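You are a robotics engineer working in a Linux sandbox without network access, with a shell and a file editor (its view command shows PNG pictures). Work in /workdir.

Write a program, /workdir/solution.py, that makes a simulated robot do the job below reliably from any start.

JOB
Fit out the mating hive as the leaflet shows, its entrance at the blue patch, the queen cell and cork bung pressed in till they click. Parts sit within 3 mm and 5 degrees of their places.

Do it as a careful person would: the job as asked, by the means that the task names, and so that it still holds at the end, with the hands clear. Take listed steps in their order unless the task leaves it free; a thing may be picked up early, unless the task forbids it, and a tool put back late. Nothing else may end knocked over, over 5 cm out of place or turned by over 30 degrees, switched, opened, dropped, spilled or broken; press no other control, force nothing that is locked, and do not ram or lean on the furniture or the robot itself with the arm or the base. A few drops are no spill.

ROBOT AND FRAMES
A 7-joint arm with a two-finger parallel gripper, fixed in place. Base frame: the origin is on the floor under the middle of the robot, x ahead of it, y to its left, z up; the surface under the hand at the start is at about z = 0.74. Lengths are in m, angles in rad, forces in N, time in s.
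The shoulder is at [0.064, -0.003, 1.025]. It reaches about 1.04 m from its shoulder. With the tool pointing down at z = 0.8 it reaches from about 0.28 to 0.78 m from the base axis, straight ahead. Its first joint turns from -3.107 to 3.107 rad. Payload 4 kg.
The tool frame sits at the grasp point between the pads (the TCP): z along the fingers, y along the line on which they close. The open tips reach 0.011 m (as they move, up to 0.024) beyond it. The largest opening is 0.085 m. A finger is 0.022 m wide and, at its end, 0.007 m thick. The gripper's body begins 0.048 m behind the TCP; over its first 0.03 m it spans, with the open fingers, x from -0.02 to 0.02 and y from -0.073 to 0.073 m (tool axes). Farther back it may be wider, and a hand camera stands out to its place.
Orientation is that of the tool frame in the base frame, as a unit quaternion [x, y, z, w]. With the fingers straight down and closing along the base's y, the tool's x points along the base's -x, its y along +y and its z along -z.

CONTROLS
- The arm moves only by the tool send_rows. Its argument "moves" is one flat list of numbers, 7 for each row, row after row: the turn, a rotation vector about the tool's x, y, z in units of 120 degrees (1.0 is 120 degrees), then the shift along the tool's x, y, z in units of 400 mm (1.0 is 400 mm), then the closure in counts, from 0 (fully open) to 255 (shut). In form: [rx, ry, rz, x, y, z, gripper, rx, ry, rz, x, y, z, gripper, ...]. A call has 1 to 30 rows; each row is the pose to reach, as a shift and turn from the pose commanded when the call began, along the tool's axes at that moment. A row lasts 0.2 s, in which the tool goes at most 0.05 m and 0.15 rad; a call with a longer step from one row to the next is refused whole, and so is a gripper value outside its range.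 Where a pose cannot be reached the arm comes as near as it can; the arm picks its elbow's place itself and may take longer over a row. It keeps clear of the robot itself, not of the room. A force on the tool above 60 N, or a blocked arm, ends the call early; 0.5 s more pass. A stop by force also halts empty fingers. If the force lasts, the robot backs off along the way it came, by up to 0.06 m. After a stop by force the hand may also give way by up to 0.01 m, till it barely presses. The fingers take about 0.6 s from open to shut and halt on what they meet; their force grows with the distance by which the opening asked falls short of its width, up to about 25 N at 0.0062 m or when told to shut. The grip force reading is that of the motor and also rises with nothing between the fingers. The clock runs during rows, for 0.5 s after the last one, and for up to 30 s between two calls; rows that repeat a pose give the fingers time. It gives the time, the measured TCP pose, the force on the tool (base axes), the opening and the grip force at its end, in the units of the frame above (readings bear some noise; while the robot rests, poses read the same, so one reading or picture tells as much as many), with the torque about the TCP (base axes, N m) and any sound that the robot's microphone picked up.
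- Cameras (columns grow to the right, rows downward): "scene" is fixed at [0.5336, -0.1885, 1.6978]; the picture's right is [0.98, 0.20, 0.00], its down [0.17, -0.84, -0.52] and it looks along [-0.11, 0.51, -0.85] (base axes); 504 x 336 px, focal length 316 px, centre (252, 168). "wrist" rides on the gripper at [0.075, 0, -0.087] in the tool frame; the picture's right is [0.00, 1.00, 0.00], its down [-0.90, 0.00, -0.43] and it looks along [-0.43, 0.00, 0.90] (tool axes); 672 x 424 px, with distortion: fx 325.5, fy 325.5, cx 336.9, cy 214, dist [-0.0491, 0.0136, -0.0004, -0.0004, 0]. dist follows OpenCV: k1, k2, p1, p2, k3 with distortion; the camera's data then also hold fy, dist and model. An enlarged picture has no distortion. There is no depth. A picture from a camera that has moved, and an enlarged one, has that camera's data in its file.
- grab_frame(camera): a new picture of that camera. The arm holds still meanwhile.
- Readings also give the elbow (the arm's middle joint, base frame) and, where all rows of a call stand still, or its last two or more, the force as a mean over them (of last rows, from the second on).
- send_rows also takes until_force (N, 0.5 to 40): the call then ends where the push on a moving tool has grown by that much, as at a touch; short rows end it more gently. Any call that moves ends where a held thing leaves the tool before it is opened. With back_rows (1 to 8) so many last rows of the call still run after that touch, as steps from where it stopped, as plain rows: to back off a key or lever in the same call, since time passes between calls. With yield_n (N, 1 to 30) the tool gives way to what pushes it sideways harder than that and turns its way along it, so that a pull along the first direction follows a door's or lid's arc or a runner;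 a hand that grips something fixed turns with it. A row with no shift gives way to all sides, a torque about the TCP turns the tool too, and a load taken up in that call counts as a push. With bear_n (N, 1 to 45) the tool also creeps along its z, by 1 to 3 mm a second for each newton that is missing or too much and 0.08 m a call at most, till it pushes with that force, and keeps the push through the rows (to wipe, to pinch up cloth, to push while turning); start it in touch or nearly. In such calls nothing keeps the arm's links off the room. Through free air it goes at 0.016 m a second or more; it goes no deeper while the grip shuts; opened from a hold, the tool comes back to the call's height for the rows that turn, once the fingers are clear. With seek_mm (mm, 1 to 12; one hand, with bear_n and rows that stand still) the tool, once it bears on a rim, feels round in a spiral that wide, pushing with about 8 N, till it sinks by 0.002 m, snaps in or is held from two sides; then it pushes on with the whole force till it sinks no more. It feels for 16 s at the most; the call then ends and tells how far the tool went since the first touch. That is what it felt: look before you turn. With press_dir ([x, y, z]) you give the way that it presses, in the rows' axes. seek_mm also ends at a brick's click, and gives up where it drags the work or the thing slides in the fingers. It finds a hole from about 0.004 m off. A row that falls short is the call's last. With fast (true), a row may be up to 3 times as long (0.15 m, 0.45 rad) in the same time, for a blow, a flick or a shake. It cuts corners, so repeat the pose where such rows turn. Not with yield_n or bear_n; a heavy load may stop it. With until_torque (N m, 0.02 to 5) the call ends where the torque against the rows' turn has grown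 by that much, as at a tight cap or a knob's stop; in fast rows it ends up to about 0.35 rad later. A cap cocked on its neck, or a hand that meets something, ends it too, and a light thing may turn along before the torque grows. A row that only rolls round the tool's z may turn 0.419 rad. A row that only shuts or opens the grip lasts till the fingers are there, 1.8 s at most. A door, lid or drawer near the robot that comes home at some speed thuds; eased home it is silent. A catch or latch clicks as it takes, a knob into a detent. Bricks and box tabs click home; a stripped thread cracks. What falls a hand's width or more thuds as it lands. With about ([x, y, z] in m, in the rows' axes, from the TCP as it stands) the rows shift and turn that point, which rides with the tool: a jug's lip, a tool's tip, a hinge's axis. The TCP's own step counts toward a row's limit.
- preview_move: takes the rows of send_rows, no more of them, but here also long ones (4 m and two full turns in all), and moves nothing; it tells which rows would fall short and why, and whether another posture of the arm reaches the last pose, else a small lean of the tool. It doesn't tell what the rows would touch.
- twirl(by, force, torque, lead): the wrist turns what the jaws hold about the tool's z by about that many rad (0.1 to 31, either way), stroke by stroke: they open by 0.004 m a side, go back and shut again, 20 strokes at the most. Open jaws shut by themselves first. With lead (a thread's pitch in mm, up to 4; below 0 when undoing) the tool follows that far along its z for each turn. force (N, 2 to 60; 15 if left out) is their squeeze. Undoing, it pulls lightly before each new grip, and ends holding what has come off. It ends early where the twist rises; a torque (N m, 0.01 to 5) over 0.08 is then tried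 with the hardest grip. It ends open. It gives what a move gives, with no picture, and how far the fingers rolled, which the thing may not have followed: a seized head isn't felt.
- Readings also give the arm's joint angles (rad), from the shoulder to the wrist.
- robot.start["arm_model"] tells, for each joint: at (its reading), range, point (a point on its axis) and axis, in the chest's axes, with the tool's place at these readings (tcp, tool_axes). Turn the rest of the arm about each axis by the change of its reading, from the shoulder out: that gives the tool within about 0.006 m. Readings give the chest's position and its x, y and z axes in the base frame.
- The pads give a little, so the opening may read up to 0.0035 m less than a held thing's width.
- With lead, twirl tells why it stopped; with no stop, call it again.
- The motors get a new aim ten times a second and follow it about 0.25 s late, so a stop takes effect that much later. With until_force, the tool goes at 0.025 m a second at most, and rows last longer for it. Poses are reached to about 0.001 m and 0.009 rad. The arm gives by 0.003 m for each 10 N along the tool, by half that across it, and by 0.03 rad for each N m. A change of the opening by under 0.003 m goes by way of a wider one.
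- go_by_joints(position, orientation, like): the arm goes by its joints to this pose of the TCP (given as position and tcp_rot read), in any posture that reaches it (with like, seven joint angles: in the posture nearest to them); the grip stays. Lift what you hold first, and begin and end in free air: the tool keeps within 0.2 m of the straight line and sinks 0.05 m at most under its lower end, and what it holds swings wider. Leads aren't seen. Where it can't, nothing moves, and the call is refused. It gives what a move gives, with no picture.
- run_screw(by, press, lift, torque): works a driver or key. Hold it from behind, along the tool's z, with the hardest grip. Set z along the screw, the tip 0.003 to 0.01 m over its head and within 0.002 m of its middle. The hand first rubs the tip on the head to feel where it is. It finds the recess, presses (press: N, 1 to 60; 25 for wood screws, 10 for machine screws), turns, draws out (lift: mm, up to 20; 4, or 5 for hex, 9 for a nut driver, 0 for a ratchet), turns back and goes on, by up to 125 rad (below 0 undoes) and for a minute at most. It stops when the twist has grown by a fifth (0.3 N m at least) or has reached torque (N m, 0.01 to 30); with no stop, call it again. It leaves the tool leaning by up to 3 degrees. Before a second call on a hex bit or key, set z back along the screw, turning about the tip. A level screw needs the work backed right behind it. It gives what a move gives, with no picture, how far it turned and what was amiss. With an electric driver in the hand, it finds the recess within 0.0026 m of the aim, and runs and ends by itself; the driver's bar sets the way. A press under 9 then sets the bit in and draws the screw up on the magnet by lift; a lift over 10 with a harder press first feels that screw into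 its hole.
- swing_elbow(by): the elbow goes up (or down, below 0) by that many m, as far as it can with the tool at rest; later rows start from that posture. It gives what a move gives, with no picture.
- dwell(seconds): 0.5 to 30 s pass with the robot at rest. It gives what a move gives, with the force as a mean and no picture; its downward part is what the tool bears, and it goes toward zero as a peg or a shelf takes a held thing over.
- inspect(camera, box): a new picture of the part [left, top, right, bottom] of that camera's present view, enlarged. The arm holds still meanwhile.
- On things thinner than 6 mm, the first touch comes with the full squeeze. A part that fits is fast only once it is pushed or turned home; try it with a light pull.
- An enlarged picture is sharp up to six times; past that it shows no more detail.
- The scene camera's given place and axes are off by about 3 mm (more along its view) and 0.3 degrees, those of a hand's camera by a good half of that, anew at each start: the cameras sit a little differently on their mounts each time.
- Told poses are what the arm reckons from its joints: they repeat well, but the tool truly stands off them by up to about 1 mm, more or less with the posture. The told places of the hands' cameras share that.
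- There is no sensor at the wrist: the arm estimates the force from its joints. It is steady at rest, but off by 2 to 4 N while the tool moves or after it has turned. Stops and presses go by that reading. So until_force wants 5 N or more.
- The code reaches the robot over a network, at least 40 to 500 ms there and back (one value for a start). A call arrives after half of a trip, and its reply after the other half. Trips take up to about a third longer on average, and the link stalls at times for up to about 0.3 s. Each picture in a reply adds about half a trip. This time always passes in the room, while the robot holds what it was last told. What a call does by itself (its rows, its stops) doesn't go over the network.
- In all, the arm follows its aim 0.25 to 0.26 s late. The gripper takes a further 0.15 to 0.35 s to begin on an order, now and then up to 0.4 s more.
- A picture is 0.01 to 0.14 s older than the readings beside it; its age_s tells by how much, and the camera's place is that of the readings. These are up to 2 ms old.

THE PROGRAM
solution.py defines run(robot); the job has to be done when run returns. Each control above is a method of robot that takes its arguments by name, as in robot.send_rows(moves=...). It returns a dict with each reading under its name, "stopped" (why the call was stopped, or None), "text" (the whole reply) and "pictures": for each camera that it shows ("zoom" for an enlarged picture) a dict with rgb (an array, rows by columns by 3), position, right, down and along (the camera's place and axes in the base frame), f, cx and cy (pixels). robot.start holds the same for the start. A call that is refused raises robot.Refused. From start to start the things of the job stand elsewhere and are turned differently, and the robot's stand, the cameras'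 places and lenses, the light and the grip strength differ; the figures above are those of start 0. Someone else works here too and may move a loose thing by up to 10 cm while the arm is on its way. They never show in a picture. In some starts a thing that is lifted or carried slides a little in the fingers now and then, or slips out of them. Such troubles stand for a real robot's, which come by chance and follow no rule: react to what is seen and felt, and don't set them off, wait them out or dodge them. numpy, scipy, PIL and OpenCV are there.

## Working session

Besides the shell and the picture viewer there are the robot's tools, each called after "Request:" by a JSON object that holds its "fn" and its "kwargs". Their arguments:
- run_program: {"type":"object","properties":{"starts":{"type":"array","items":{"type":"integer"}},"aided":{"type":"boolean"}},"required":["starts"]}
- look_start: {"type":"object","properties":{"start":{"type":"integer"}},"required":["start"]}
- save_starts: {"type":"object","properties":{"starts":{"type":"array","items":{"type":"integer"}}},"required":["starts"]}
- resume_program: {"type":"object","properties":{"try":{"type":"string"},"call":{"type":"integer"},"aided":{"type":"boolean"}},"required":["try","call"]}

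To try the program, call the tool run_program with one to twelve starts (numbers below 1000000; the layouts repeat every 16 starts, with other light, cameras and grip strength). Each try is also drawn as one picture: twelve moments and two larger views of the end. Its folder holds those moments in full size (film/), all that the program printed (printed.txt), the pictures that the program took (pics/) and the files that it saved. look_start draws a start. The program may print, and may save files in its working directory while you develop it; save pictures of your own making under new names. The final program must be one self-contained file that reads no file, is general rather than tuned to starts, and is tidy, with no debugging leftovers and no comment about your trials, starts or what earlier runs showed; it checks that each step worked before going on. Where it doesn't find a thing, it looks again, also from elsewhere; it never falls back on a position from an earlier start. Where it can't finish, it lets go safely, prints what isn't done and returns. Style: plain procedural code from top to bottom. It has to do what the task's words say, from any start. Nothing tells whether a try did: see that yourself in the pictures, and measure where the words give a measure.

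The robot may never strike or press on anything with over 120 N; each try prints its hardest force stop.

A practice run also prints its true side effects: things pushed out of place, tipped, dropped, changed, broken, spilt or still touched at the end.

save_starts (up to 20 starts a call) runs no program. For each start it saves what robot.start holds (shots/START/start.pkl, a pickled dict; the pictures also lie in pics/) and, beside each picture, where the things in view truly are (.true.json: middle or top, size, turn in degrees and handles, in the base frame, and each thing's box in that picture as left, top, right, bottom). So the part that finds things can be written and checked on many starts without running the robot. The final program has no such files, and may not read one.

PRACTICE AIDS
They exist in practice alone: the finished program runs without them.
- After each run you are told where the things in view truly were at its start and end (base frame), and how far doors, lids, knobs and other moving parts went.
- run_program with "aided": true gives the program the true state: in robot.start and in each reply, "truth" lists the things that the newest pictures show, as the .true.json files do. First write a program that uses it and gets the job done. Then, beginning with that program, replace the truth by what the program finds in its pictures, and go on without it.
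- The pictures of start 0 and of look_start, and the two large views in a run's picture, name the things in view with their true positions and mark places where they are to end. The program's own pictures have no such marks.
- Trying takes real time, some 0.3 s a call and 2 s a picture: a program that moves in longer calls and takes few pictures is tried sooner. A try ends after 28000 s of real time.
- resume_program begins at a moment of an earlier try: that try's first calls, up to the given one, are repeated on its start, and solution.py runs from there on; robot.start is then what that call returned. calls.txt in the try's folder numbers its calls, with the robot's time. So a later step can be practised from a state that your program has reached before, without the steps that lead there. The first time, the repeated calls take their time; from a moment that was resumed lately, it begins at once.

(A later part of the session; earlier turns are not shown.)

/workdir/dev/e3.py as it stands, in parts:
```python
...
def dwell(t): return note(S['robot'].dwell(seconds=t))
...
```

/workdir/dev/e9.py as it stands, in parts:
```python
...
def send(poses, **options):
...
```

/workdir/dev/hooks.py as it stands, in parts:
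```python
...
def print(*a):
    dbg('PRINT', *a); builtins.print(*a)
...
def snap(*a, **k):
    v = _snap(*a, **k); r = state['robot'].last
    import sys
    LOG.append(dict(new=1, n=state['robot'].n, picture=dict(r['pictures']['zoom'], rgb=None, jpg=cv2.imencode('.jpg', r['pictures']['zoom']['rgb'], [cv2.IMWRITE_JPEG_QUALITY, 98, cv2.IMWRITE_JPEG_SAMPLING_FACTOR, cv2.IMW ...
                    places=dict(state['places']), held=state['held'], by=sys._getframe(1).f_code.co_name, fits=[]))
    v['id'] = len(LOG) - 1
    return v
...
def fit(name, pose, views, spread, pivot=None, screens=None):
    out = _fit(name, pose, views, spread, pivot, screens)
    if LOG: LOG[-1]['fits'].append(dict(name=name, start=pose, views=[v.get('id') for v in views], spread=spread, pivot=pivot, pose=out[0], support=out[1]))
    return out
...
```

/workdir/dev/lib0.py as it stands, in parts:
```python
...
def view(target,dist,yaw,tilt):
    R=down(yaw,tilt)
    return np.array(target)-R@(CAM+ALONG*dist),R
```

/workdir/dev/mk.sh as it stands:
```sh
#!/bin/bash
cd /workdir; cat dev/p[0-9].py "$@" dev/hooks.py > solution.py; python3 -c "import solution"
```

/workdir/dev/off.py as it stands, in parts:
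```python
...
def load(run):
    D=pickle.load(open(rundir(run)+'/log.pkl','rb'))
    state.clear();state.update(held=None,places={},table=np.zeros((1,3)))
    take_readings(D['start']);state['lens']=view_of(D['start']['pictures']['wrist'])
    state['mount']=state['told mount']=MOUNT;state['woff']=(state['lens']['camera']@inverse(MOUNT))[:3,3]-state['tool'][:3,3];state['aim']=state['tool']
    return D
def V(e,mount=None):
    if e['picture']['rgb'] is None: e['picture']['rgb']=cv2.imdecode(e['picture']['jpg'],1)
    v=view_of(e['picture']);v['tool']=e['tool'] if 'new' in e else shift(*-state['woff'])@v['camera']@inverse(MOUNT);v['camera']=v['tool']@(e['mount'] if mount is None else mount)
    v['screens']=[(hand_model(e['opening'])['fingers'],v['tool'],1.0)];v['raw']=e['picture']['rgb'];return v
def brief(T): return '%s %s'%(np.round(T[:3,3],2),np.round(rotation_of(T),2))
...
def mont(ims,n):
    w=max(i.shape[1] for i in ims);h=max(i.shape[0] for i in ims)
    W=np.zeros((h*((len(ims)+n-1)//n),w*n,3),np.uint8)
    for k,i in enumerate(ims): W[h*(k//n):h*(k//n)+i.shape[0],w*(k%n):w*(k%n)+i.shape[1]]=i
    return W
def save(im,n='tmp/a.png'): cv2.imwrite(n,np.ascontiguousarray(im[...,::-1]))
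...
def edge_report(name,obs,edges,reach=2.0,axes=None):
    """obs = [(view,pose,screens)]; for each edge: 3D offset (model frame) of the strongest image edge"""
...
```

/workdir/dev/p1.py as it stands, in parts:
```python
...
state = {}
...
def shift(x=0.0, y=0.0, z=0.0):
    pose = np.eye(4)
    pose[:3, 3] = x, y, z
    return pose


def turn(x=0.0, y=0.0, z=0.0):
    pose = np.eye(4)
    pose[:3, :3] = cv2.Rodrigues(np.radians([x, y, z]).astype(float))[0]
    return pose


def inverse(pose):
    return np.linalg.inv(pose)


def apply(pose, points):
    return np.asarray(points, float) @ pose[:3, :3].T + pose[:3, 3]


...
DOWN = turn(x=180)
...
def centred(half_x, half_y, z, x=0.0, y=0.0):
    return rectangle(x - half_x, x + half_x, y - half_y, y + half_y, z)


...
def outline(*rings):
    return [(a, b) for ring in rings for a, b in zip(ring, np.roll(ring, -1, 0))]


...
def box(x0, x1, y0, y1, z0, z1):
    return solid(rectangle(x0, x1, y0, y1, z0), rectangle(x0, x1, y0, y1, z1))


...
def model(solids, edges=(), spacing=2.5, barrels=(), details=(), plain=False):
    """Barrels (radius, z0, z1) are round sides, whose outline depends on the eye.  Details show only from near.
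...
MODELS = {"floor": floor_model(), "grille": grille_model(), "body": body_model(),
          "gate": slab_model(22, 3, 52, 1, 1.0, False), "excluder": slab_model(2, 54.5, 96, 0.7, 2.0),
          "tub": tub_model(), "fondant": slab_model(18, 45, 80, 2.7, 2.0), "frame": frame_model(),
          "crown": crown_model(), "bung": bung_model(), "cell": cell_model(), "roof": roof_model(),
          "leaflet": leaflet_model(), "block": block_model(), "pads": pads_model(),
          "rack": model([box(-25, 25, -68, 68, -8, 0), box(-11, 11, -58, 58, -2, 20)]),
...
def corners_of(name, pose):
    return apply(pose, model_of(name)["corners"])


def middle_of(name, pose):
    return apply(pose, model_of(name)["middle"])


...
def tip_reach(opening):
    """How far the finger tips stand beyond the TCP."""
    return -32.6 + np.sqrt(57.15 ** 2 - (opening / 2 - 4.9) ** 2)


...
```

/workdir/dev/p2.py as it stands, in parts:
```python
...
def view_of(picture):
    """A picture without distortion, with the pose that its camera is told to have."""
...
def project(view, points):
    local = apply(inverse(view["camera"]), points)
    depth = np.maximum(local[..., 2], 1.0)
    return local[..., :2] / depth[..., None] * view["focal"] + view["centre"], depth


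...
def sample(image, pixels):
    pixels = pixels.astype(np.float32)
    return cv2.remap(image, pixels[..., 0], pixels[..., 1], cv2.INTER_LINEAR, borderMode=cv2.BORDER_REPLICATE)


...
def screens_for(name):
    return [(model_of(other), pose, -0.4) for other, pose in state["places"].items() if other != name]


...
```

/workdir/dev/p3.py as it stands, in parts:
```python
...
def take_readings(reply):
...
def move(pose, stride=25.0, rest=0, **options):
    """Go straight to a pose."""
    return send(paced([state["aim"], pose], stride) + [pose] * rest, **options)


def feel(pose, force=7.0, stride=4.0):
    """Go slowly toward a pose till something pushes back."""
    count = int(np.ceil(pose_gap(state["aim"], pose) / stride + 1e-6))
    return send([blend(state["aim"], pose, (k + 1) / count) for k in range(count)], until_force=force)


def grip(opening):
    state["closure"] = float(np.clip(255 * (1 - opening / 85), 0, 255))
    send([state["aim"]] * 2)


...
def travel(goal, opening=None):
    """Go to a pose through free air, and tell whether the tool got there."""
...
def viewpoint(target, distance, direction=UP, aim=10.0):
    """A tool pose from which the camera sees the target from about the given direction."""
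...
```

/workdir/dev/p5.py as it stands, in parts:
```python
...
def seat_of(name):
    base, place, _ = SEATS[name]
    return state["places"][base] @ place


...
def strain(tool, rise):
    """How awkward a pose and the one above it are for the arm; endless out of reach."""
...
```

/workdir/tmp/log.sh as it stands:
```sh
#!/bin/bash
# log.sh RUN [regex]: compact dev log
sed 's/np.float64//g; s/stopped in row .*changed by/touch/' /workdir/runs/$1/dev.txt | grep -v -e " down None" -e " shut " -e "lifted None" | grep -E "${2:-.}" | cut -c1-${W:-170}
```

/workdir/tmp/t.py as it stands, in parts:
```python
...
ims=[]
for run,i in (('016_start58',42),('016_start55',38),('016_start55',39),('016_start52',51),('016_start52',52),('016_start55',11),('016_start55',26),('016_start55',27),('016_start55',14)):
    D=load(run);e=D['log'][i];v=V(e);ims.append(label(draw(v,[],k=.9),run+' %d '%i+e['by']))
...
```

Request:
{"fn": "run_program", "kwargs": {"starts": [80,81,82,83], "aided": true}}

```text
start 80: the program ran to its end; ended at 400 s after 238 calls; force stops 0; side effects: none; picture: runs/021_start80/film.png
truly, at the start (base frame, m): hive body middle [0.164, 0.793, 0.79], turned 131.0 degrees; floor grille middle [0.201, 0.41, 0.748], turned -50.0 degrees; feeder tub middle [0.41, 0.248, 0.786], turned -43.0 degrees; comb frame middle [0.58, 0.346, 0.788], turned -45.0 degrees; fondant block middle [0.341, 0.273, 0.78], turned -47.0 degrees; comb frame middle [0.608, 0.318, 0.788], turned -45.0 degrees; comb frame middle [0.636, 0.29, 0.788], turned -45.0 degrees; comb frame middle [0.665, 0.261, 0.788], turned -45.0 degrees; entrance gate middle [0.269, 0.332, 0.771], turned -45.0 degrees; comb frame middle [0.693, 0.233, 0.788], turned -45.0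 degrees; crown board middle [0.551, 0.117, 0.753], turned -43.0 degrees; hive roof middle [0.051, 0.634, 0.769], turned -45.0 degrees; queen excluder middle [0.726, 0.2, 0.796], turned -45.0 degrees; queen cell middle [0.258, 0.463, 0.762], turned 45.0 degrees; cork bung middle [0.335, 0.386, 0.75], turned 36.0 degrees
truly, at the end (base frame, m): hive body middle [0.164, 0.793, 0.79], turned 131.0 degrees; floor grille middle [0.201, 0.41, 0.748], turned -50.0 degrees; feeder tub middle [0.41, 0.248, 0.786], turned -43.0 degrees; comb frame middle [0.58, 0.346, 0.788], turned -45.0 degrees; fondant block middle [0.505, 0.419, 0.81], turned -45.0 degrees; comb frame middle [0.608, 0.318, 0.788], turned -45.0 degrees; comb frame middle [0.636, 0.29, 0.788], turned -45.0 degrees; comb frame middle [0.665, 0.261, 0.788], turned -45.0 degrees; entrance gate middle [0.269, 0.332, 0.771], turned -45.0 degrees; comb frame middle [0.693, 0.233, 0.788], turned -45.0 degrees; crown board middle [0.551, 0.117, 0.753], turned -43.0 degrees; hive roof middle [0.051, 0.634, 0.769], turned -45.0 degrees; queen excluder middle [0.726, 0.2, 0.796], turned -45.0 degrees; queen cell middle [0.258, 0.463, 0.762], turned 45.0 degrees; cork bung middle [0.335, 0.386, 0.75], turned 36.0 degrees; leaflet middle [0.604, 0.614, 0.873], turned -38.0 degrees

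start 81: the program ran to its end; ended at 650 s after 384 calls; force stops 0; side effects: none; picture: runs/021_start81/film.png
truly, at the start (base frame, m): hive body middle [0.271, 0.647, 0.79], turned -44.0 degrees; floor grille middle [0.238, 0.383, 0.748], turned -49.0 degrees; feeder tub middle [0.47, 0.197, 0.786], turned -53.0 degrees; comb frame middle [0.615, 0.311, 0.788], turned -45.0 degrees; fondant block middle [0.395, 0.269, 0.78], turned -50.0 degrees; comb frame middle [0.644, 0.283, 0.788], turned -45.0 degrees; comb frame middle [0.672, 0.254, 0.788], turned -45.0 degrees; comb frame middle [0.7, 0.226, 0.788], turned -45.0 degrees; entrance gate middle [0.304, 0.297, 0.771], turned -45.0 degrees; comb frame middle [0.728, 0.198, 0.788], turned -45.0 degrees; crown board middle [0.632, 0.07, 0.753], turned -47.0 degrees; hive roof middle [0.113, 0.562, 0.769], turned -45.0 degrees; queen excluder middle [0.762, 0.164, 0.796], turned -45.0 degrees; queen cell middle [0.308, 0.355, 0.759], turned 67.0 degrees; cork bung middle [0.39, 0.349, 0.75], turned 159.0 degrees
truly, at the end (base frame, m): hive body middle [0.271, 0.647, 0.79], turned -44.0 degrees; floor grille middle [0.238, 0.383, 0.748], turned -49.0 degrees; feeder tub middle [0.469, 0.197, 0.786], turned -54.0 degrees; comb frame middle [0.615, 0.311, 0.788], turned -45.0 degrees; fondant block middle [0.394, 0.269, 0.78], turned -50.0 degrees; comb frame middle [0.644, 0.283, 0.788], turned -45.0 degrees; comb frame middle [0.672, 0.254, 0.788], turned -45.0 degrees; comb frame middle [0.7, 0.226, 0.788], turned -45.0 degrees; entrance gate middle [0.304, 0.297, 0.771], turned -45.0 degrees; comb frame middle [0.728, 0.198, 0.788], turned -45.0 degrees; crown board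 middle [0.632, 0.07, 0.753], turned -47.0 degrees; hive roof middle [0.113, 0.562, 0.769], turned -45.0 degrees; queen excluder middle [0.762, 0.164, 0.796], turned -45.0 degrees; queen cell middle [0.308, 0.355, 0.759], turned 67.0 degrees; cork bung middle [0.39, 0.349, 0.75], turned 159.0 degrees; leaflet middle [0.689, 0.563, 0.873], turned -52.0 degrees

start 82: the program ran to its end; ended at 596 s after 385 calls; force stops 0; side effects: none; picture: runs/021_start82/film.png
truly, at the start (base frame, m): hive body middle [0.532, 0.32, 0.79], turned -87.0 degrees; floor grille middle [0.285, 0.168, 0.748], turned -100.0 degrees; feeder tub middle [0.303, -0.105, 0.786], turned 91.0 degrees; comb frame middle [0.505, -0.165, 0.788], turned -90.0 degrees; fondant block middle [0.333, -0.034, 0.78], turned -84.0 degrees; comb frame middle [0.505, -0.205, 0.788], turned -90.0 degrees; comb frame middle [0.505, -0.245, 0.788], turned -90.0 degrees; comb frame middle [0.505, -0.285, 0.788], turned -90.0 degrees; entrance gate middle [0.275, 0.045, 0.771], turned -90.0 degrees; comb frame middle [0.505, -0.325, 0.788], turned -90.0 degrees; crown board middle [0.346, -0.312, 0.753], turned -88.0 degrees; hive roof middle [0.338, 0.399, 0.769], turned -89.0 degrees; queen excluder middle [0.505, -0.372, 0.796], turned -90.0 degrees; queen cell middle [0.363, 0.07, 0.759], turned -57.0 degrees; cork bung middle [0.366, 0.039, 0.75], turned -8.0 degrees
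truly, at the end (base frame, m): hive body middle [0.532, 0.32, 0.79], turned -87.0 degrees; floor grille middle [0.285, 0.168, 0.748], turned -100.0 degrees; feeder tub middle [0.304, -0.105, 0.786], turned 91.0 degrees; comb frame middle [0.505, -0.165, 0.788], turned -90.0 degrees; fondant block middle [0.504, -0.003, 0.788], turned -93.0 degrees; comb frame middle [0.505, -0.205, 0.788], turned -90.0 degrees; comb frame middle [0.505, -0.245, 0.788], turned -90.0 degrees; comb frame middle [0.505, -0.285, 0.788], turned -90.0 degrees; entrance gate middle [0.275, 0.045, 0.771], turned -90.0 degrees; comb frame middle [0.505, -0.325, 0.788], turned -90.0 degrees; crown board middle [0.346, -0.312, 0.753], turned -88.0 degrees; hive roof middle [0.338, 0.399, 0.769], turned -89.0 degrees; queen excluder middle [0.505, -0.372, 0.796], turned -90.0 degrees; queen cell middle [0.363, 0.07, 0.759], turned -57.0 degrees; cork bung middle [0.366, 0.039, 0.75], turned -8.0 degrees; leaflet middle [0.78, 0.011, 0.873], turned -106.0 degrees

start 83: the program ran to its end; ended at 151 s after 90 calls; force stops 0; side effects: none; picture: runs/021_start83/film.png
truly, at the start (base frame, m): hive body middle [0.241, 0.764, 0.79], turned -46.0 degrees; floor grille middle [0.226, 0.416, 0.748], turned -49.0 degrees; feeder tub middle [0.446, 0.209, 0.786], turned -48.0 degrees; comb frame middle [0.58, 0.346, 0.788], turned -45.0 degrees; fondant block middle [0.369, 0.329, 0.78], turned -62.0 degrees; comb frame middle [0.608, 0.318, 0.788], turned -45.0 degrees; comb frame middle [0.636, 0.29, 0.788], turned -45.0 degrees; comb frame middle [0.665, 0.261, 0.788], turned -45.0 degrees; entrance gate middle [0.269, 0.332, 0.771], turned -45.0 degrees; comb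 frame middle [0.693, 0.233, 0.788], turned -45.0 degrees; crown board middle [0.615, 0.072, 0.753], turned -38.0 degrees; hive roof middle [0.07, 0.641, 0.769], turned -41.0 degrees; queen excluder middle [0.726, 0.2, 0.796], turned -45.0 degrees; cork bung middle [0.453, 0.65, 0.75], turned 95.0 degrees
truly, at the end (base frame, m): hive body middle [0.241, 0.764, 0.79], turned -46.0 degrees; floor grille middle [0.226, 0.416, 0.748], turned -49.0 degrees; feeder tub middle [0.41, 0.254, 0.765], turned 124.0 degrees; comb frame middle [0.58, 0.346, 0.788], turned -45.0 degrees; fondant block middle [0.369, 0.329, 0.78], turned -62.0 degrees; comb frame middle [0.608, 0.318, 0.788], turned -45.0 degrees; comb frame middle [0.636, 0.29, 0.788], turned -45.0 degrees; comb frame middle [0.665, 0.261, 0.788], turned -45.0 degrees; entrance gate middle [0.269, 0.332, 0.771], turned -45.0 degrees; comb frame middle [0.693, 0.233, 0.788], turned -45.0 degrees; crown board middle [0.615, 0.072, 0.753], turned -38.0 degrees; hive roof middle [0.07, 0.641, 0.769], turned -41.0 degrees; queen excluder middle [0.726, 0.2, 0.796], turned -45.0 degrees; cork bung middle [0.453, 0.65, 0.75], turned 95.0 degrees; leaflet middle [0.681, 0.633, 0.873], turned -43.0 degrees
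```

```bash
cd /workdir && for s in 80 81 82 83; do echo $s; tmp/log.sh 021_start$s "DROP|>>|lifted|in hand" | grep -v "in hand.*\[-\?0.[0-9 ] *-\?0.[0-9 ] *-\?[01]\.[0-9 ]\]"; done | cut -c1-140; sed -n '80,90p' runs/021_start83/calls.txt
```

```text
80
[76 153s p20]    >> swing_elbow ['out of reach, approached as far as the arm can: row 1']
[97 185s p24] DROP tub 14 3.2 [  1.2   0.  -14.2] [-0.26 -0.36  0.18] 0.73
[112 207s p27]  in hand tub [ 0.1 -0.7 -0.3] [-0.03 -0.16  0.1 ] 0.72 5
[118 215s p28] DROP tub 20 3.2 [ -2.6  -0.1 -19.9] [-0.11  0.01 -0.04] 0.71
[133 237s p31]  in hand tub [ 0.1 -0.5  0.1] [-0.13 -0.17  0.02] 0.72 5
[139 245s p32] DROP tub 14 12 [ -0.3  -0.  -14.3] [-0.05 -0.    0.03] 0.74
[154 268s p35]  in hand tub [ 0.1 -0.4 -0.7] [-0.17 -0.16  0.04] 0.74 5
[160 276s p36] DROP tub 14 4.5 [ -0.2  -0.2 -14.6] [-0.1   0.07 -0.  ] 0.73
[175 298s p39]  in hand tub [ 0.2 -0.4  0.3] [-0.14 -0.21  0.04] 0.74 5
[181 307s p40] DROP tub 20 12 [ -0.2   0.1 -20.5] [-0.03  0.07 -0.08] 0.74
[196 329s p43]  in hand tub [ 0.1  0.1 -0.1] [-0.22 -0.16  0.04] 0.73 5
[202 338s p44] DROP tub 20 4.5 [ -0.   -0.2 -20.7] [-0.09  0.06 -0.1 ] 0.69
[238 400s p49]    >> send_rows ['stopped in row 6: the held thing left the tool; the commanded pose is now the measured one']
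81
[14 33s p2]    >> swing_elbow ['out of reach, approached as far as the arm can: row 1']
[87 180s p23]    >> swing_elbow ['out of reach, approached as far as the arm can: row 1']
[108 214s p27] DROP tub 14 4.5 [ -2.8  -2.9 -13.8] [ 0.29 -0.07  3.66] 0.65
[123 237s p30]  in hand tub [ 0.1 -0.6  0.2] [-0.22 -0.06 -0.15] 0.73 5
[129 246s p31] DROP tub 20 3.2 [  0.2   0.1 -20.5] [0.11 0.03 0.44] 0.71
[150 278s p35] DROP tub 20 12 [ -5.    5.5 -20.2] [ 0.25  0.06 -4.13] 0.53
[172 312s p39] DROP tub 14 12 [ -1.1  -4.  -13.8] [ 0.16  0.11 -5.96] 0.72
[193 345s p43] DROP tub 20 4.5 [  1.5  -1.9 -20. ] [ 0.07  0.   -0.32] 0.72
[208 368s p46]  in hand tub [ 0.2 -0.5 -0.4] [-0.13 -0.11 -0.09] 0.73 5
[214 377s p47] DROP tub 14 3.2 [ -0.2  -0.2 -14.3] [0.1  0.15 0.03] 0.71
[230 405s p50]  in hand tub [ 0.3 -0.4 -0.2] [-0.15 -0.17 -0.07] 0.72 5
[251 442s p53]  in hand fondant [ 0.2  0.1 -0.1] [ 0.07 -0.14 -0.04] 0.71 5
[257 451s p54] DROP fondant 26 4.5 [ -1.   -0.4 -25.8] [-0.03  0.16  0.24] 0.79
[278 483s p58] DROP fondant 20 4.5 [ -0.2   0.3 -19.2] [-0.03  0.05 -0.01] 0.79
[293 506s p61]  in hand fondant [ 0.  -0.2  0.4] [ 0.13 -0.01  0.04] 0.7 5
[299 515s p62] DROP fondant 20 3.2 [  0.3  -0.4 -19.2] [ 0.13  0.12 -0.05] 0.78
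[314 538s p65]  in hand fondant [ 0.2  0.2 -0.4] [ 0.2  -0.16  0.03] 0.72 5
[320 547s p66] DROP fondant 20 12 [  0.1   0.1 -19.7] [ 0.06  0.18 -0.04] 0.79
[335 570s p69]  in hand fondant [ 0.2 -0.1  0.4] [-0.12 -0.18  0.01] 0.73 5
[341 579s p70] DROP fondant 26 12 [ -0.1  -0.5 -25.5] [-0.12  0.09 -0.06] 0.74
[356 602s p73]  in hand fondant [ 0.1 -0.2 -0.3] [-0.09 -0.11  0.01] 0.73 5
[362 611s p74] DROP fondant 26 3.2 [  0.    0.  -25.3] [-0.03 -0.01 -0.04] 0.78
[378 638s p77]  in hand fondant [ 0.2 -0.2 -0. ] [-0.1  -0.14 -0.03] 0.75 5
82
[47 80s p12]    >> swing_elbow ['out of reach, approached as far as the arm can: row 1']
[51 87s p13]    >> swing_elbow ['out of reach, approached as far as the arm can: row 1']
[64 113s p16]    >> swing_elbow ['out of reach, approached as far as the arm can: row 1']
[83 156s p21]    >> swing_elbow ['out of reach, approached as far as the arm can: row 1']
[88 163s p22]    >> swing_elbow ['out of reach, approached as far as the arm can: row 1']
[105 187s p25] DROP tub 20 3.2 [ -1.1  -0.6 -19. ] [-0.31 -0.07  0.11] 0.75
[126 215s p29] DROP tub 14 4.5 [ -0.1   0.3 -13.8] [ 0.14  0.1  -0.6 ] 0.77
[147 243s p33] DROP tub 14 12 [ -0.2   0.3 -14. ] [-0.   -0.08 -0.09] 0.74
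[162 263s p36]  in hand tub [ 0.  -0.  -0.3] [ 0.07 -0.1   0.09] 0.72 5
[168 271s p37] DROP tub 20 4.5 [ -0.    0.8 -19.8] [ 0.17  0.08 -0.11] 0.75
[189 300s p41] DROP tub 14 3.2 [ -0.2  -1.8 -13.9] [-0.07 -0.02  2.89] 0.7
[204 320s p44]  in hand tub [ 0.1 -0.1  0.1] [ 0.16 -0.12  0.23] 0.73 5
[210 329s p45] DROP tub 20 12 [  0.2  -0.3 -20.1] [-0.11 -0.03 -0.07] 0.73
[226 352s p48]  in hand tub [ 0.  -0.2 -0.3] [ 0.02 -0.11  0.15] 0.75 5
[254 396s p52] DROP fondant 26 12 [ -0.2  -0.6 -26.1] [ 0.16  0.11 -0.33] 0.81
[275 424s p56] DROP fondant 26 4.5 [-39.5   0.  -25.8] [ 0.16 -0.04  0.01] 0.19
[328 505s p69]    >> swing_elbow ['out of reach, approached as far as the arm can: row 1']
[349 548s p74]    >> swing_elbow ['out of reach, approached as far as the arm can: row 1']
83
[90 151s p23]    >> send_rows ['stopped in row 8: the held thing left the tool; the commanded pose is now the measured one']
80 137.0 s inspect
81 138.8 s send_rows
82 140.3 s send_rows
83 141.4 s dwell
84 141.5 s inspect
85 142.7 s send_rows
86 143.7 s send_rows
87 145.1 s send_rows
88 146.9 s send_rows
89 149.1 s send_rows
90 151.3 s send_rows
```

```bash
cd /workdir && cat > tmp/res.py <<'E'
"""res.py RUN call done-list [seat:names]: dev/st.py with resume(robot) restoring the state logged at that call"""
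exec(open('/workdir/dev/off.py').read())
D=load(sys.argv[1]);n=int(sys.argv[2]);e=[e for e in D['log'] if e['n']<=n][-1]
import base64
done=[d for d in sys.argv[3].split(',') if d] if len(sys.argv)>3 else e['done']
first=[x for x in D['log'] if 'grille' in x['places']][0]['places']
table=ConvexHull(np.concatenate([corners_of(t,p)[:,:2] for t,p in first.items() if t!='robot'])).equations
S=dict(places={k:v.tolist() for k,v in e['places'].items()},mount=e['mount'].tolist(),done=done,table=table.tolist(),held=e['held'] and (e['held'][0],e['held'][1].tolist()))
open('dev/st.py','w').write('''
def resume(robot):
    S = %r
    state.clear()
    state.update({"robot": robot, "held": S['held'] and (S['held'][0], np.array(S['held'][1])), "mount": np.array(S['mount']), "lag": np.zeros(3), "done": S['done'], "set aside": [], "failures": [], "clicked": False,
                  "places": {k: np.array(v) for k, v in S['places'].items()}, "table": np.array(S['table'])})
    take_readings(robot.dwell(seconds=0.5))
    state.update(aim=state["tool"], closure=255 if S['held'] else 255 * max(0.0, 1 - state["opening"] / 85), lens=view_of(robot.grab_frame(camera="wrist")["pictures"]["wrist"]))
    return state["places"]
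'''%S)
E
python3 tmp/res.py 018_start70 240 body,excluder,tub
cat > dev/e10.py <<'E'
def report(tag):
    P = state["places"]; seat = seat_of("tub")
    travel(viewpoint(middle_of("tub", seat), 230), 85)
    v = snap(corners_of("tub", seat), 20)
    P["tub"], s1, _ = fit("tub", seat, [v], (3, 3, 0.3, 0.2, 0.2, 2))
    P["fondant"], s2, _ = fit("fondant", seat @ shift(z=3), [v], (3, 3, 0.3, 0.2, 0.2, 2))
    tr = [(t['name'][:4], (apply(inverse(seat), np.array(t['centre']) * 1000)[:2]).round(1)) for t in state['robot'].last['truth'] if t['name'] in ('feeder tub', 'fondant block')]
    print(tag, 'tub', brief(inverse(seat) @ P["tub"]), round(s1, 2), 'fondant', brief(inverse(seat) @ P["fondant"]), round(s2, 2), tr)
def upright(seat):
    return min((seat @ turn(z=yaw) @ DOWN for yaw in (0, 180)), key=lambda pose: strain(pose, 30))
def square():
    seat = seat_of("tub")
    tool = shift(z=84.5 + tip_reach(76)) @ upright(seat)
    travel(shift(z=25) @ tool, 76)
    print(feel(tool), state["force"])
    for opening in (76, 85):
        grip(opening)
        for x in (11, -11, 0):
            print(' ', feel(shift(*(x * seat[:3, 0])) @ tool, force=12), state["force"], brief(inverse(tool) @ state["tool"]))
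    move(shift(z=40) @ tool)
def drag(dx, dy, n):
    seat = seat_of("tub")
    tool = shift(z=83 + tip_reach(0)) @ upright(seat)
    travel(shift(z=25) @ tool, 0)
    feel(shift(z=2) @ tool)
    print(feel(shift(z=-4) @ tool, force=6, stride=1), state["force"], brief(inverse(tool) @ state["tool"]))
    a = state["aim"]
    print(send([a] * 3 + [shift(*(seat[:3, :2] @ (dx, dy) * s)) @ a for s in np.linspace(0, 1, 6)], bear_n=n), state["force"], brief(inverse(tool) @ state["tool"]))
    state["aim"] = state["tool"]
    move(shift(z=40) @ state["aim"])
def run(robot):
    resume(robot)
    report('first')
    drag(0, -3, 12); report('drag')
    square(); report('square')
    drag(0, -6, 20); report('drag')
    square(); report('square')
    drag(5, 0, 20); report('drag')
    square(); report('square')
E
dev/mk.sh dev/st.py dev/e10.py
```

```text
(no output)
```

Request:
{"fn": "resume_program", "kwargs": {"try": "018_start70", "call": 240, "aided": true}}

```text
start 70: the program ran to its end; ended at 584 s after 82 calls; force stops 0; side effects: none; picture: runs/022_start70/film.png
truly, at the start (base frame, m): hive body middle [0.218, 0.747, 0.79], turned -42.0 degrees; floor grille middle [0.156, 0.445, 0.748], turned 49.0 degrees; feeder tub middle [0.368, 0.283, 0.786], turned -45.0 degrees; comb frame middle [0.544, 0.382, 0.788], turned -45.0 degrees; fondant block middle [0.334, 0.345, 0.78], turned -53.0 degrees; comb frame middle [0.573, 0.354, 0.788], turned -45.0 degrees; comb frame middle [0.601, 0.325, 0.788], turned -45.0 degrees; comb frame middle [0.629, 0.297, 0.788], turned -45.0 degrees; entrance gate middle [0.233, 0.368, 0.771], turned -45.0 degrees; comb frame middle [0.658, 0.269, 0.788], turned -45.0 degrees; crown board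 middle [0.52, 0.165, 0.753], turned -51.0 degrees; hive roof middle [0.044, 0.652, 0.769], turned -46.0 degrees; queen excluder middle [0.691, 0.235, 0.796], turned -45.0 degrees; queen cell middle [0.223, 0.499, 0.762], turned 45.0 degrees; cork bung middle [0.317, 0.425, 0.75], turned -33.0 degrees
truly, at the end (base frame, m): hive body middle [0.403, 0.516, 0.82], turned -45.0 degrees; floor grille middle [0.156, 0.445, 0.748], turned 49.0 degrees; feeder tub middle [0.471, 0.455, 0.816], turned -45.0 degrees; comb frame middle [0.544, 0.382, 0.788], turned -45.0 degrees; fondant block middle [0.468, 0.45, 0.814], turned -46.0 degrees; comb frame middle [0.573, 0.354, 0.788], turned -45.0 degrees; comb frame middle [0.601, 0.325, 0.788], turned -45.0 degrees; comb frame middle [0.629, 0.297, 0.788], turned -45.0 degrees; entrance gate middle [0.294, 0.459, 0.76], turned 45.0 degrees; comb frame middle [0.658, 0.269, 0.788], turned -45.0 degrees; crown board middle [0.52, 0.165, 0.753], turned -51.0 degrees; hive roof middle [0.044, 0.652, 0.769], turned -46.0 degrees; queen excluder middle [0.448, 0.479, 0.818], turned -45.0 degrees; queen cell middle [0.223, 0.499, 0.762], turned 45.0 degrees; cork bung middle [0.32, 0.422, 0.75], turned -38.0 degrees; leaflet middle [0.555, 0.701, 0.873], turned -43.0 degrees
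, array([-1.2,  2.6]))]
None [1.2 0.4 2. ]
  None [-2.5  1.7  2.1] [-9.2 -0.5 -0.9] [0.44 0.13 0.12]
  None [ 3.6 -1.1  2.4] [ 9.6 -0.2 -0.9] [ 0.29  0.07 -0.14]
  None [-3.1  2.2  3.3] [ 1.5  0.1 -0.5] [ 0.23  0.22 -0.03]
  None [-2.3  1.4  0.4] [-11.2  -0.3  -0.1] [ 0.23  0.22 -0.03]
  None [ 3.9 -2.   0.2] [11. -0. -0.] [ 0.29  0.07 -0.03]
  None [-1.9  3.2  0.6] [ 0.2 -0.4  0.5] [ 0.23  0.22 -0.03]
square tub [ 0.9 -0.2 -0.3] [0.02 0.01 0.19] 0.68 fondant [ 2.6 -1.1  2.9] [0.   0.01 0.2 ] 0.4 [('feed', array([ 0.2, -0.2])), ('fond', array([-0.5,  1.9]))]
stopped in row 7: the force on the tool changed by as much as was asked; the commanded pose now lies on the row's line, as far along as the tool got [-0.2 -0.1  1.4] [-0.3 -0.1 -0.3] [ 0.29  0.07 -0.24]
None [ 3.7  4.2 17.1] [-0.2 -0.  -0.2] [-1.05  0.12 -0.13]
drag tub [ 0.6 -0.2 -0.3] [0.02 0.21 0.2 ] 0.7 fondant [-2.9 -3.1  3.1] [ 0.01 -0.    0.38] 0.38 [('feed', array([ 0.2, -0.2])), ('fond', array([-0.5, -5.1]))]
None [-2.3  0.2  1.7]
  None [-1.   0.8  2. ] [-10.8  -0.3  -0.6] [ 0.35 -0.08 -0.03]
  None [ 1.8 -2.8  1.5] [10.9 -0.  -0.7] [ 0.31 -0.19 -0.03]
  None [-1.5  4.6  3.1] [ 1.2 -0.4 -0.6] [ 0.25 -0.04 -0.14]
  None [0.8 1.3 0.5] [-11.1  -0.3   0.3] [ 0.29  0.07 -0.03]
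  None [-0.5 -0.7  1. ] [10.5 -0.4 -0.6] [ 0.35 -0.08 -0.03]
  None [ 0.3 -0.1 -1.5] [-0.1 -0.4 -0.5] [ 0.29  0.07 -0.03]
square tub [ 1.2 -0.5 -0.3] [-0.    0.57  0.23] 0.65 fondant [-1.6 -3.3  3. ] [ 0.   -0.    0.14] 0.41 [('feed', array([ 1.6, -0.2])), ('fond', array([ 0.9, -5.2]))]
stopped in row 7: the force on the tool changed by as much as was asked; the commanded pose now lies on the row's line, as far along as the tool got [1.  0.5 0.6] [ 0.3 -0.3 -0.5] [0.18 0.11 0.01]
None [-7.   0.6 18.1] [-0.   0.3 -0.1] [-0.45  0.37 -0.14]
drag tub [ 2.  -0.4 -0.3] [-0.   -0.    0.25] 0.58 fondant [ 0.8 -2.9  3. ] [ 0.    0.   -0.68] 0.42 [('feed', array([ 1.6, -0.2])), ('fond', array([ 3. , -4.5]))]
None [-1.4 -2.4  2.6]
  None [-3.5  2.1  1.4] [-9.5  0.3 -0.4] [0.02 0.3  0.38]
  None [ 2.5 -3.2  2.2] [10.1  0.5 -0.4] [-0.03  0.2   0.48]
  None [-3.1  2.7  1.6] [ 1.2  0.6 -0.7] [0.02 0.3  0.38]
  None [-1.3 -1.1  2.4] [-11.2   0.6   0. ] [0.02 0.3  0.38]
  None [ 1.8 -1.  -1.7] [11.3  0.5  0.3] [0.02 0.3  0.38]
  None [0.2 1.5 0.9] [0.3 0.6 0.4] [0.02 0.3  0.38]
square tub [ 0.3 -0.2 -0.2] [ 0.01 -0.04 -0.38] 0.73 fondant [ 4.2 -2.9  3. ] [ 0.    0.01 -1.36] 0.45 [('feed', array([-0.5,  0.5])), ('fond', array([ 0.9, -5.2]))]
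```

```bash
cd /workdir && head -4 runs/022_start70/printed.txt | cut -c1-250; cat tmp/show.py; export OMP_NUM_THREADS=1 OPENBLAS_NUM_THREADS=1 && python3 - <<'E'
exec(open('/workdir/dev/off.py').read())
D=pickle.load(open('runs/022_start70/log.pkl','rb'));load('018_start70')
ims=[V(D['log'][i])['raw'] for i in (0,3)]
for run in ('018_start70','018_start68','014_start32','016_start53'):
    D=load(run);L=D['log'];i=[i for i,e in enumerate(L) if e['held'] and e['held'][0]=='fondant' and e['by']=='look_at_work'][-1]
    ims.append(V(L[i+1])['raw'])
save(mont(ims,2))
E
```

```text
first tub [ 0.2  0.4 -0.4] [0.   0.01 0.66] 0.73 fondant [-3.3  1.1  3. ] [-0.   -0.01  0.65] 0.41 [('feed', array([0.2, 1.2])), ('fond', array([-1.2,  4. ]))]
stopped in row 7: the force on the tool changed by as much as was asked; the commanded pose now lies on the row's line, as far along as the tool got [ 0.2 -1.1  1.1] [-1.1 -0.2 -0.4] [ 0.31 -0.19  0.23]
None [ 1.4 -0.4 10.6] [-1.  -0.2 -0.3] [-0.52 -0.1   0.33]
drag tub [ 0.6  1.1 -0.3] [ 0.01 -0.08  0.66] 0.63 fondant [2.1 0.1 3. ] [0.   0.   0.61] 0.42 [('feed', array([0.2, 1.2])), ('fond', array([-1.2,  2.6]))]
"""show.py RUN idx,idx,... [cols] [scale]: logged pictures with their fits"""
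exec(open('/workdir/dev/off.py').read())
run=sys.argv[1];run=int(run) if run.isdigit() else run
D=load(run);L=D['log'];ims=[]
k=float(sys.argv[4]) if len(sys.argv)>4 else 1
for i in sys.argv[2].split(','):
    e=L[int(i.rstrip('r'))];v=V(e);state['places']=e['places']
    items=[] if i.endswith('r') else list({f['name']:f['pose'] for f in e['fits']}.items())
    ims.append(label(draw(v,items,k=k),'%s %s '%(i,e['by'])+' '.join('%s %.2f'%(f['name'],f['support']) for f in e['fits'][-3:])))
save(mont(ims,int(sys.argv[3]) if len(sys.argv)>3 else 3))
```

View /workdir/tmp/a.png

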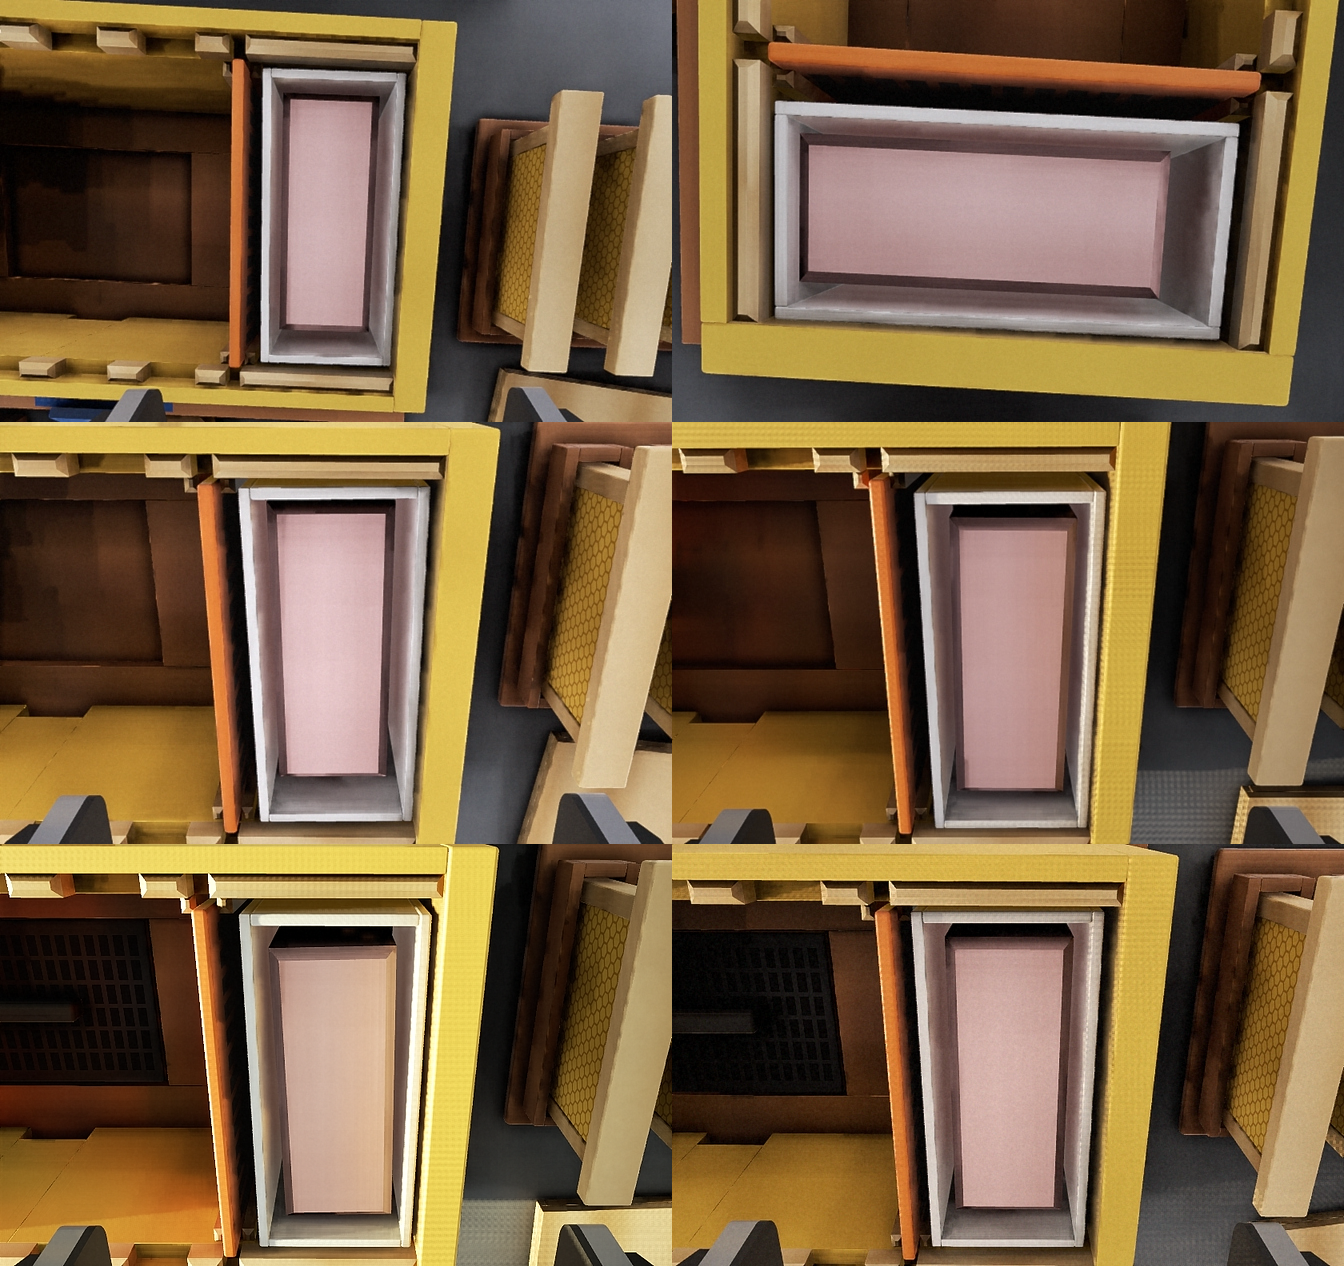

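```bash
cd /workdir && export OMP_NUM_THREADS=1 OPENBLAS_NUM_THREADS=1 && cat > tmp/t1.py <<'E'
exec(open('/workdir/dev/off.py').read())
D=pickle.load(open('runs/022_start70/log.pkl','rb'));load('018_start70')
E=[('22',e) for e in D['log']]
for run in ('018_start70','018_start68','018_start77','014_start32','014_start34','016_start51','016_start52','016_start53','016_start54','016_start63'):
    D=load(run);L=D['log'];i=[i for i,e in enumerate(L) if e['held'] and e['held'][0]=='fondant' and e['by']=='look_at_work'][-1]
    E.append((run,L[i+1]))
b=float(sys.argv[1])
MODELS['icing']=model([box(b-18,18-b,b-45,45-b,70,80)],outline(centred(18-b,45-b,80)),1.5)
obs=[]
for run,e in E:
    v=V(e);state['places']=P=dict(e['places']);P.pop('fondant');seat=seat_of('tub')
    P['tub'],s1,_=fit('tub',seat,[v],(3,3,.3,.2,.2,2))
    f,s2,_=fit('icing',seat@shift(z=3),[v],(3,3,.3,.2,.2,2))
    tr=[(apply(inverse(seat), np.array(t['centre']) * 1000)[:2]).round(1) for t in e['truth'] if t['name'] in ('feeder tub', 'fondant block')]
    print(run,(inverse(seat)@P['tub'])[:3,3].round(1),round(s1,2),(inverse(seat)@f)[:3,3].round(1),round(s2,2),*tr)
    obs.append((v,f,screens_for('fondant')))
edge_report('icing',obs,outline(centred(18-b,45-b,80)),1.5,np.array([1,1,0]))
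E
python3 tmp/t1.py 2.7
```

```text
22 [-0.4  0.4 -0.4] 0.58 [-0.7  3.3  2.9] 0.85 [0.2 1.2] [-1.2  4. ]
22 [ 0.3  1.1 -0.2] 0.58 [-0.5  2.2  2.9] 0.73 [0.2 1.2] [-1.2  2.6]
22 [ 0.8 -0.2 -0.3] 0.59 [-0.   1.   2.9] 0.73 [ 0.2 -0.2] [-0.5  1.9]
22 [ 0.7 -0.2 -0.3] 0.55 [-0.1 -5.2  2.8] 0.68 [ 0.2 -0.2] [-0.5 -5.1]
22 [ 2.1 -0.5 -0.2] 0.6 [ 1.2 -5.5  2.9] 0.69 [ 1.6 -0.2] [ 0.9 -5.2]
22 [ 1.9 -0.4 -0.2] 0.52 [ 3.4 -2.7  2.8] 0.6 [ 1.6 -0.2] [ 3.  -4.5]
22 [ 0.6 -0.2 -0.2] 0.57 [ 1.6 -2.6  2.9] 0.59 [-0.5  0.5] [ 0.9 -5.2]
018_start70 [-1.1  0.9 -0.2] 0.66 [-0.9  3.2  2.9] 0.74 [0.2 1.2] [-1.2  4. ]
018_start68 [ 1.1 -2.4 -0.1] 0.61 [ 1.  -3.2  3. ] 0.75 [ 2.1 -3.3] [ 2.1 -3.3]
018_start77 [ 0.6  1.2 -0.3] 0.51 [ 0.5 -0.3  2.9] 0.78 [0.5 0.7] [ 1.2 -0. ]
014_start32 [-0.8 -0.1  0. ] 0.61 [-0.3 -3.1  2.9] 0.82 [0.4 0.2] [ 0.4 -2.6]
014_start34 [ 0.2  0.6 -0. ] 0.59 [-0.9 -0.1  3. ] 0.75 [-0.4  0.5] [-1.4  0.5]
016_start51 [-0.8  0.4 -0.1] 0.58 [-1.   0.4  2.9] 0.77 [-1.5  0.1] [-0.8  0.9]
016_start52 [0.7 0.1 0.1] 0.63 [ 0.3 -1.4  3. ] 0.82 [ 0.2 -0.3] [ 0.2 -0.3]
016_start53 [-0.9  0.6  0.1] 0.7 [-0.7 -0.   3. ] 0.74 [-0.4  0.5] [-0.4  0.5]
016_start54 [-0.3  0.8 -0.3] 0.64 [-0.1  0.4  2.9] 0.68 [-0.   1.3] [-0.   1.3]
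016_start63 [0.5 0.1 0.1] 0.6 [0.4 0.2 2.9] 0.74 [-0.1  0.1] [-0.1  1.5]
[-15.3 -42.3  80. ] [ 15.3 -42.3  80. ] n 15 offset [ 0.   -0.04  0.  ] res 0.07
[ 15.3 -42.3  80. ] [15.3 42.3 80. ] n 17 offset [-0.18 -0.    0.  ] res 0.03
[15.3 42.3 80. ] [-15.3  42.3  80. ] n 17 offset [-0.    0.01  0.  ] res 0.04
[-15.3  42.3  80. ] [-15.3 -42.3  80. ] n 17 offset [0.16 0.   0.  ] res 0.02
```

```bash
cd /workdir && export OMP_NUM_THREADS=1 OPENBLAS_NUM_THREADS=1 && sed -i "s/^MODELS\['icing'\].*/MODELS['icing']=model(MODELS['fondant']['solids'],outline(centred(18-b,45-b,80),centred(18,45,80-b)),1.5)/; s/^edge_report.*//" tmp/t1.py && python3 tmp/t1.py 2.8
```

```text
22 [-0.4  0.4 -0.4] 0.58 [-0.7  3.3  3. ] 0.84 [0.2 1.2] [-1.2  4. ]
22 [ 0.3  1.1 -0.2] 0.58 [-0.5  2.2  3.1] 0.79 [0.2 1.2] [-1.2  2.6]
22 [ 0.8 -0.2 -0.3] 0.59 [-0.   1.1  3. ] 0.81 [ 0.2 -0.2] [-0.5  1.9]
22 [ 0.7 -0.2 -0.3] 0.55 [-0.1 -5.2  3. ] 0.83 [ 0.2 -0.2] [-0.5 -5.1]
22 [ 2.1 -0.5 -0.2] 0.6 [ 1.2 -3.3  3. ] 0.7 [ 1.6 -0.2] [ 0.9 -5.2]
22 [ 1.9 -0.4 -0.2] 0.52 [ 3.4 -2.8  3. ] 0.71 [ 1.6 -0.2] [ 3.  -4.5]
22 [ 0.6 -0.2 -0.2] 0.57 [ 1.6 -2.7  3. ] 0.68 [-0.5  0.5] [ 0.9 -5.2]
018_start70 [-1.1  0.9 -0.2] 0.66 [-0.9  0.2  3. ] 0.64 [0.2 1.2] [-1.2  4. ]
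018_start68 [ 1.1 -2.4 -0.1] 0.61 [ 1.  -3.   3.1] 0.67 [ 2.1 -3.3] [ 2.1 -3.3]
018_start77 [ 0.6  1.2 -0.3] 0.51 [0.5 0.  3. ] 0.71 [0.5 0.7] [ 1.2 -0. ]
014_start32 [-0.8 -0.1  0. ] 0.61 [-0.2 -2.9  3.2] 0.68 [0.4 0.2] [ 0.4 -2.6]
014_start34 [ 0.2  0.6 -0. ] 0.59 [-0.9  0.2  3.1] 0.69 [-0.4  0.5] [-1.4  0.5]
016_start51 [-0.8  0.4 -0.1] 0.58 [-1.   0.6  3.1] 0.67 [-1.5  0.1] [-0.8  0.9]
016_start52 [0.7 0.1 0.1] 0.63 [ 0.4 -1.   3.1] 0.64 [ 0.2 -0.3] [ 0.2 -0.3]
016_start53 [-0.9  0.6  0.1] 0.7 [-0.7  0.5  3. ] 0.7 [-0.4  0.5] [-0.4  0.5]
016_start54 [-0.3  0.8 -0.3] 0.64 [-0.1  0.6  3. ] 0.76 [-0.   1.3] [-0.   1.3]
016_start63 [0.5 0.1 0.1] 0.6 [0.5 0.5 3. ] 0.66 [-0.1  0.1] [-0.1  1.5]
```

```bash
cd /workdir && export OMP_NUM_THREADS=1 OPENBLAS_NUM_THREADS=1 && sed -i "s/^MODELS\['icing'\].*/MODELS['icing']=model(MODELS['fondant']['solids'],outline(centred(18-b,45-b,80))+3*outline(centred(18-b,45-b,80))[::2],1.5)/" tmp/t1.py && cat >> tmp/t1.py <<'E'
def top_face(view, seat):
    rims = [np.array([np.linspace(a, b, 12)[1:-1] for a, b in outline(centred(15.2 + more, 42.2 + more, 80))]).reshape(-1,3) for more in (-0.7, 0.7)]
    poses = [seat @ shift(x, y) @ turn(z=yaw) for x in np.arange(-7, 7.1, 0.35) for y in np.arange(-8, 8.1, 0.35) for yaw in np.arange(-6, 6.1, 0.75)]
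    inner, outer = (np.log(10 + sample(view["rgb"], project(view, np.array([apply(pose, rim) for pose in poses[:32000]]))[0]).mean(2)) for rim in rims)
    scores = np.tanh((inner - outer) / 0.15).mean(1)
    return poses[scores.argmax()], scores.max()
for (run,e),(v,f,_) in zip(E,obs):
    state['places']=e['places'];seat=seat_of('tub')@shift(z=3);p,s=top_face(v,seat);print(run,brief(inverse(seat)@p),round(float(s),2))
E
python3 tmp/t1.py 2.8
```

```text
22 [-0.4  0.4 -0.4] 0.58 [-0.7  3.3  3. ] 0.96 [0.2 1.2] [-1.2  4. ]
22 [ 0.3  1.1 -0.2] 0.58 [-0.5  2.2  3. ] 0.94 [0.2 1.2] [-1.2  2.6]
22 [ 0.8 -0.2 -0.3] 0.59 [-0.  1.  3.] 0.94 [ 0.2 -0.2] [-0.5  1.9]
22 [ 0.7 -0.2 -0.3] 0.55 [-0.1 -5.2  3. ] 0.85 [ 0.2 -0.2] [-0.5 -5.1]
22 [ 2.1 -0.5 -0.2] 0.6 [ 1.2 -5.5  3. ] 0.86 [ 1.6 -0.2] [ 0.9 -5.2]
22 [ 1.9 -0.4 -0.2] 0.52 [ 0.8 -5.   3. ] 0.74 [ 1.6 -0.2] [ 3.  -4.5]
22 [ 0.6 -0.2 -0.2] 0.57 [-1.  -4.9  3.1] 0.69 [-0.5  0.5] [ 0.9 -5.2]
018_start70 [-1.1  0.9 -0.2] 0.66 [-0.9  3.3  3.1] 0.87 [0.2 1.2] [-1.2  4. ]
018_start68 [ 1.1 -2.4 -0.1] 0.61 [ 1.  -3.3  3.2] 0.93 [ 2.1 -3.3] [ 2.1 -3.3]
018_start77 [ 0.6  1.2 -0.3] 0.51 [ 0.5 -0.4  3.2] 0.91 [0.5 0.7] [ 1.2 -0. ]
014_start32 [-0.8 -0.1  0. ] 0.61 [-0.3 -3.1  3.1] 0.93 [0.4 0.2] [ 0.4 -2.6]
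014_start34 [ 0.2  0.6 -0. ] 0.59 [-0.9 -0.1  3.2] 0.74 [-0.4  0.5] [-1.4  0.5]
016_start51 [-0.8  0.4 -0.1] 0.58 [-1.   0.3  3.1] 0.96 [-1.5  0.1] [-0.8  0.9]
016_start52 [0.7 0.1 0.1] 0.63 [ 0.3 -1.4  3.3] 0.87 [ 0.2 -0.3] [ 0.2 -0.3]
016_start53 [-0.9  0.6  0.1] 0.7 [-0.7 -0.1  3.3] 0.77 [-0.4  0.5] [-0.4  0.5]
016_start54 [-0.3  0.8 -0.3] 0.64 [-0.1  0.4  3. ] 0.97 [-0.   1.3] [-0.   1.3]
016_start63 [0.5 0.1 0.1] 0.6 [0.5 0.2 3.1] 0.96 [-0.1  0.1] [-0.1  1.5]
22 [-0.7  3.2  0. ] [ 0.   -0.    0.75] 1.0
22 [-0.7  2.5  0. ] [ 0.   -0.    0.75] 1.0
22 [ 0.    0.75 -0.  ] [ 0.   -0.    0.75] 1.0
22 [ 0.   -4.85 -0.  ] [ 0.   -0.    0.75] 0.96
22 [ 1.05 -4.85  0.  ] [ 0.   -0.    0.75] 0.96
22 [ 3.5  -4.85 -0.  ] [ 0. -0. -0.] 0.97
22 [ 1.05 -4.5   0.  ] [ 0.  -0.  -1.5] 0.97
018_start70 [-1.05  2.85  0.  ] [ 0.   -0.    0.75] 1.0
018_start68 [ 1.05 -3.1   0.  ] [-0.   -0.   -0.75] 1.0
018_start77 [0.35 0.05 0.  ] [ 0.   0.  -1.5] 0.99
014_start32 [-0.35 -3.1  -0.  ] [-0.   -0.    0.75] 0.94
014_start34 [-1.05 -0.3   0.  ] [0. 0. 0.] 0.99
016_start51 [-1.05  0.4   0.  ] [ 0. -0.  0.] 1.0
016_start52 [ 0.35 -1.    0.  ] [-0. -0.  0.] 0.97
016_start53 [-1.05  0.05  0.  ] [0. 0. 0.] 1.0
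016_start54 [-0.   0.4 -0. ] [ 0.   -0.    0.75] 1.0
016_start63 [0.35 0.4  0.  ] [-0.    0.   -2.25] 1.0
```

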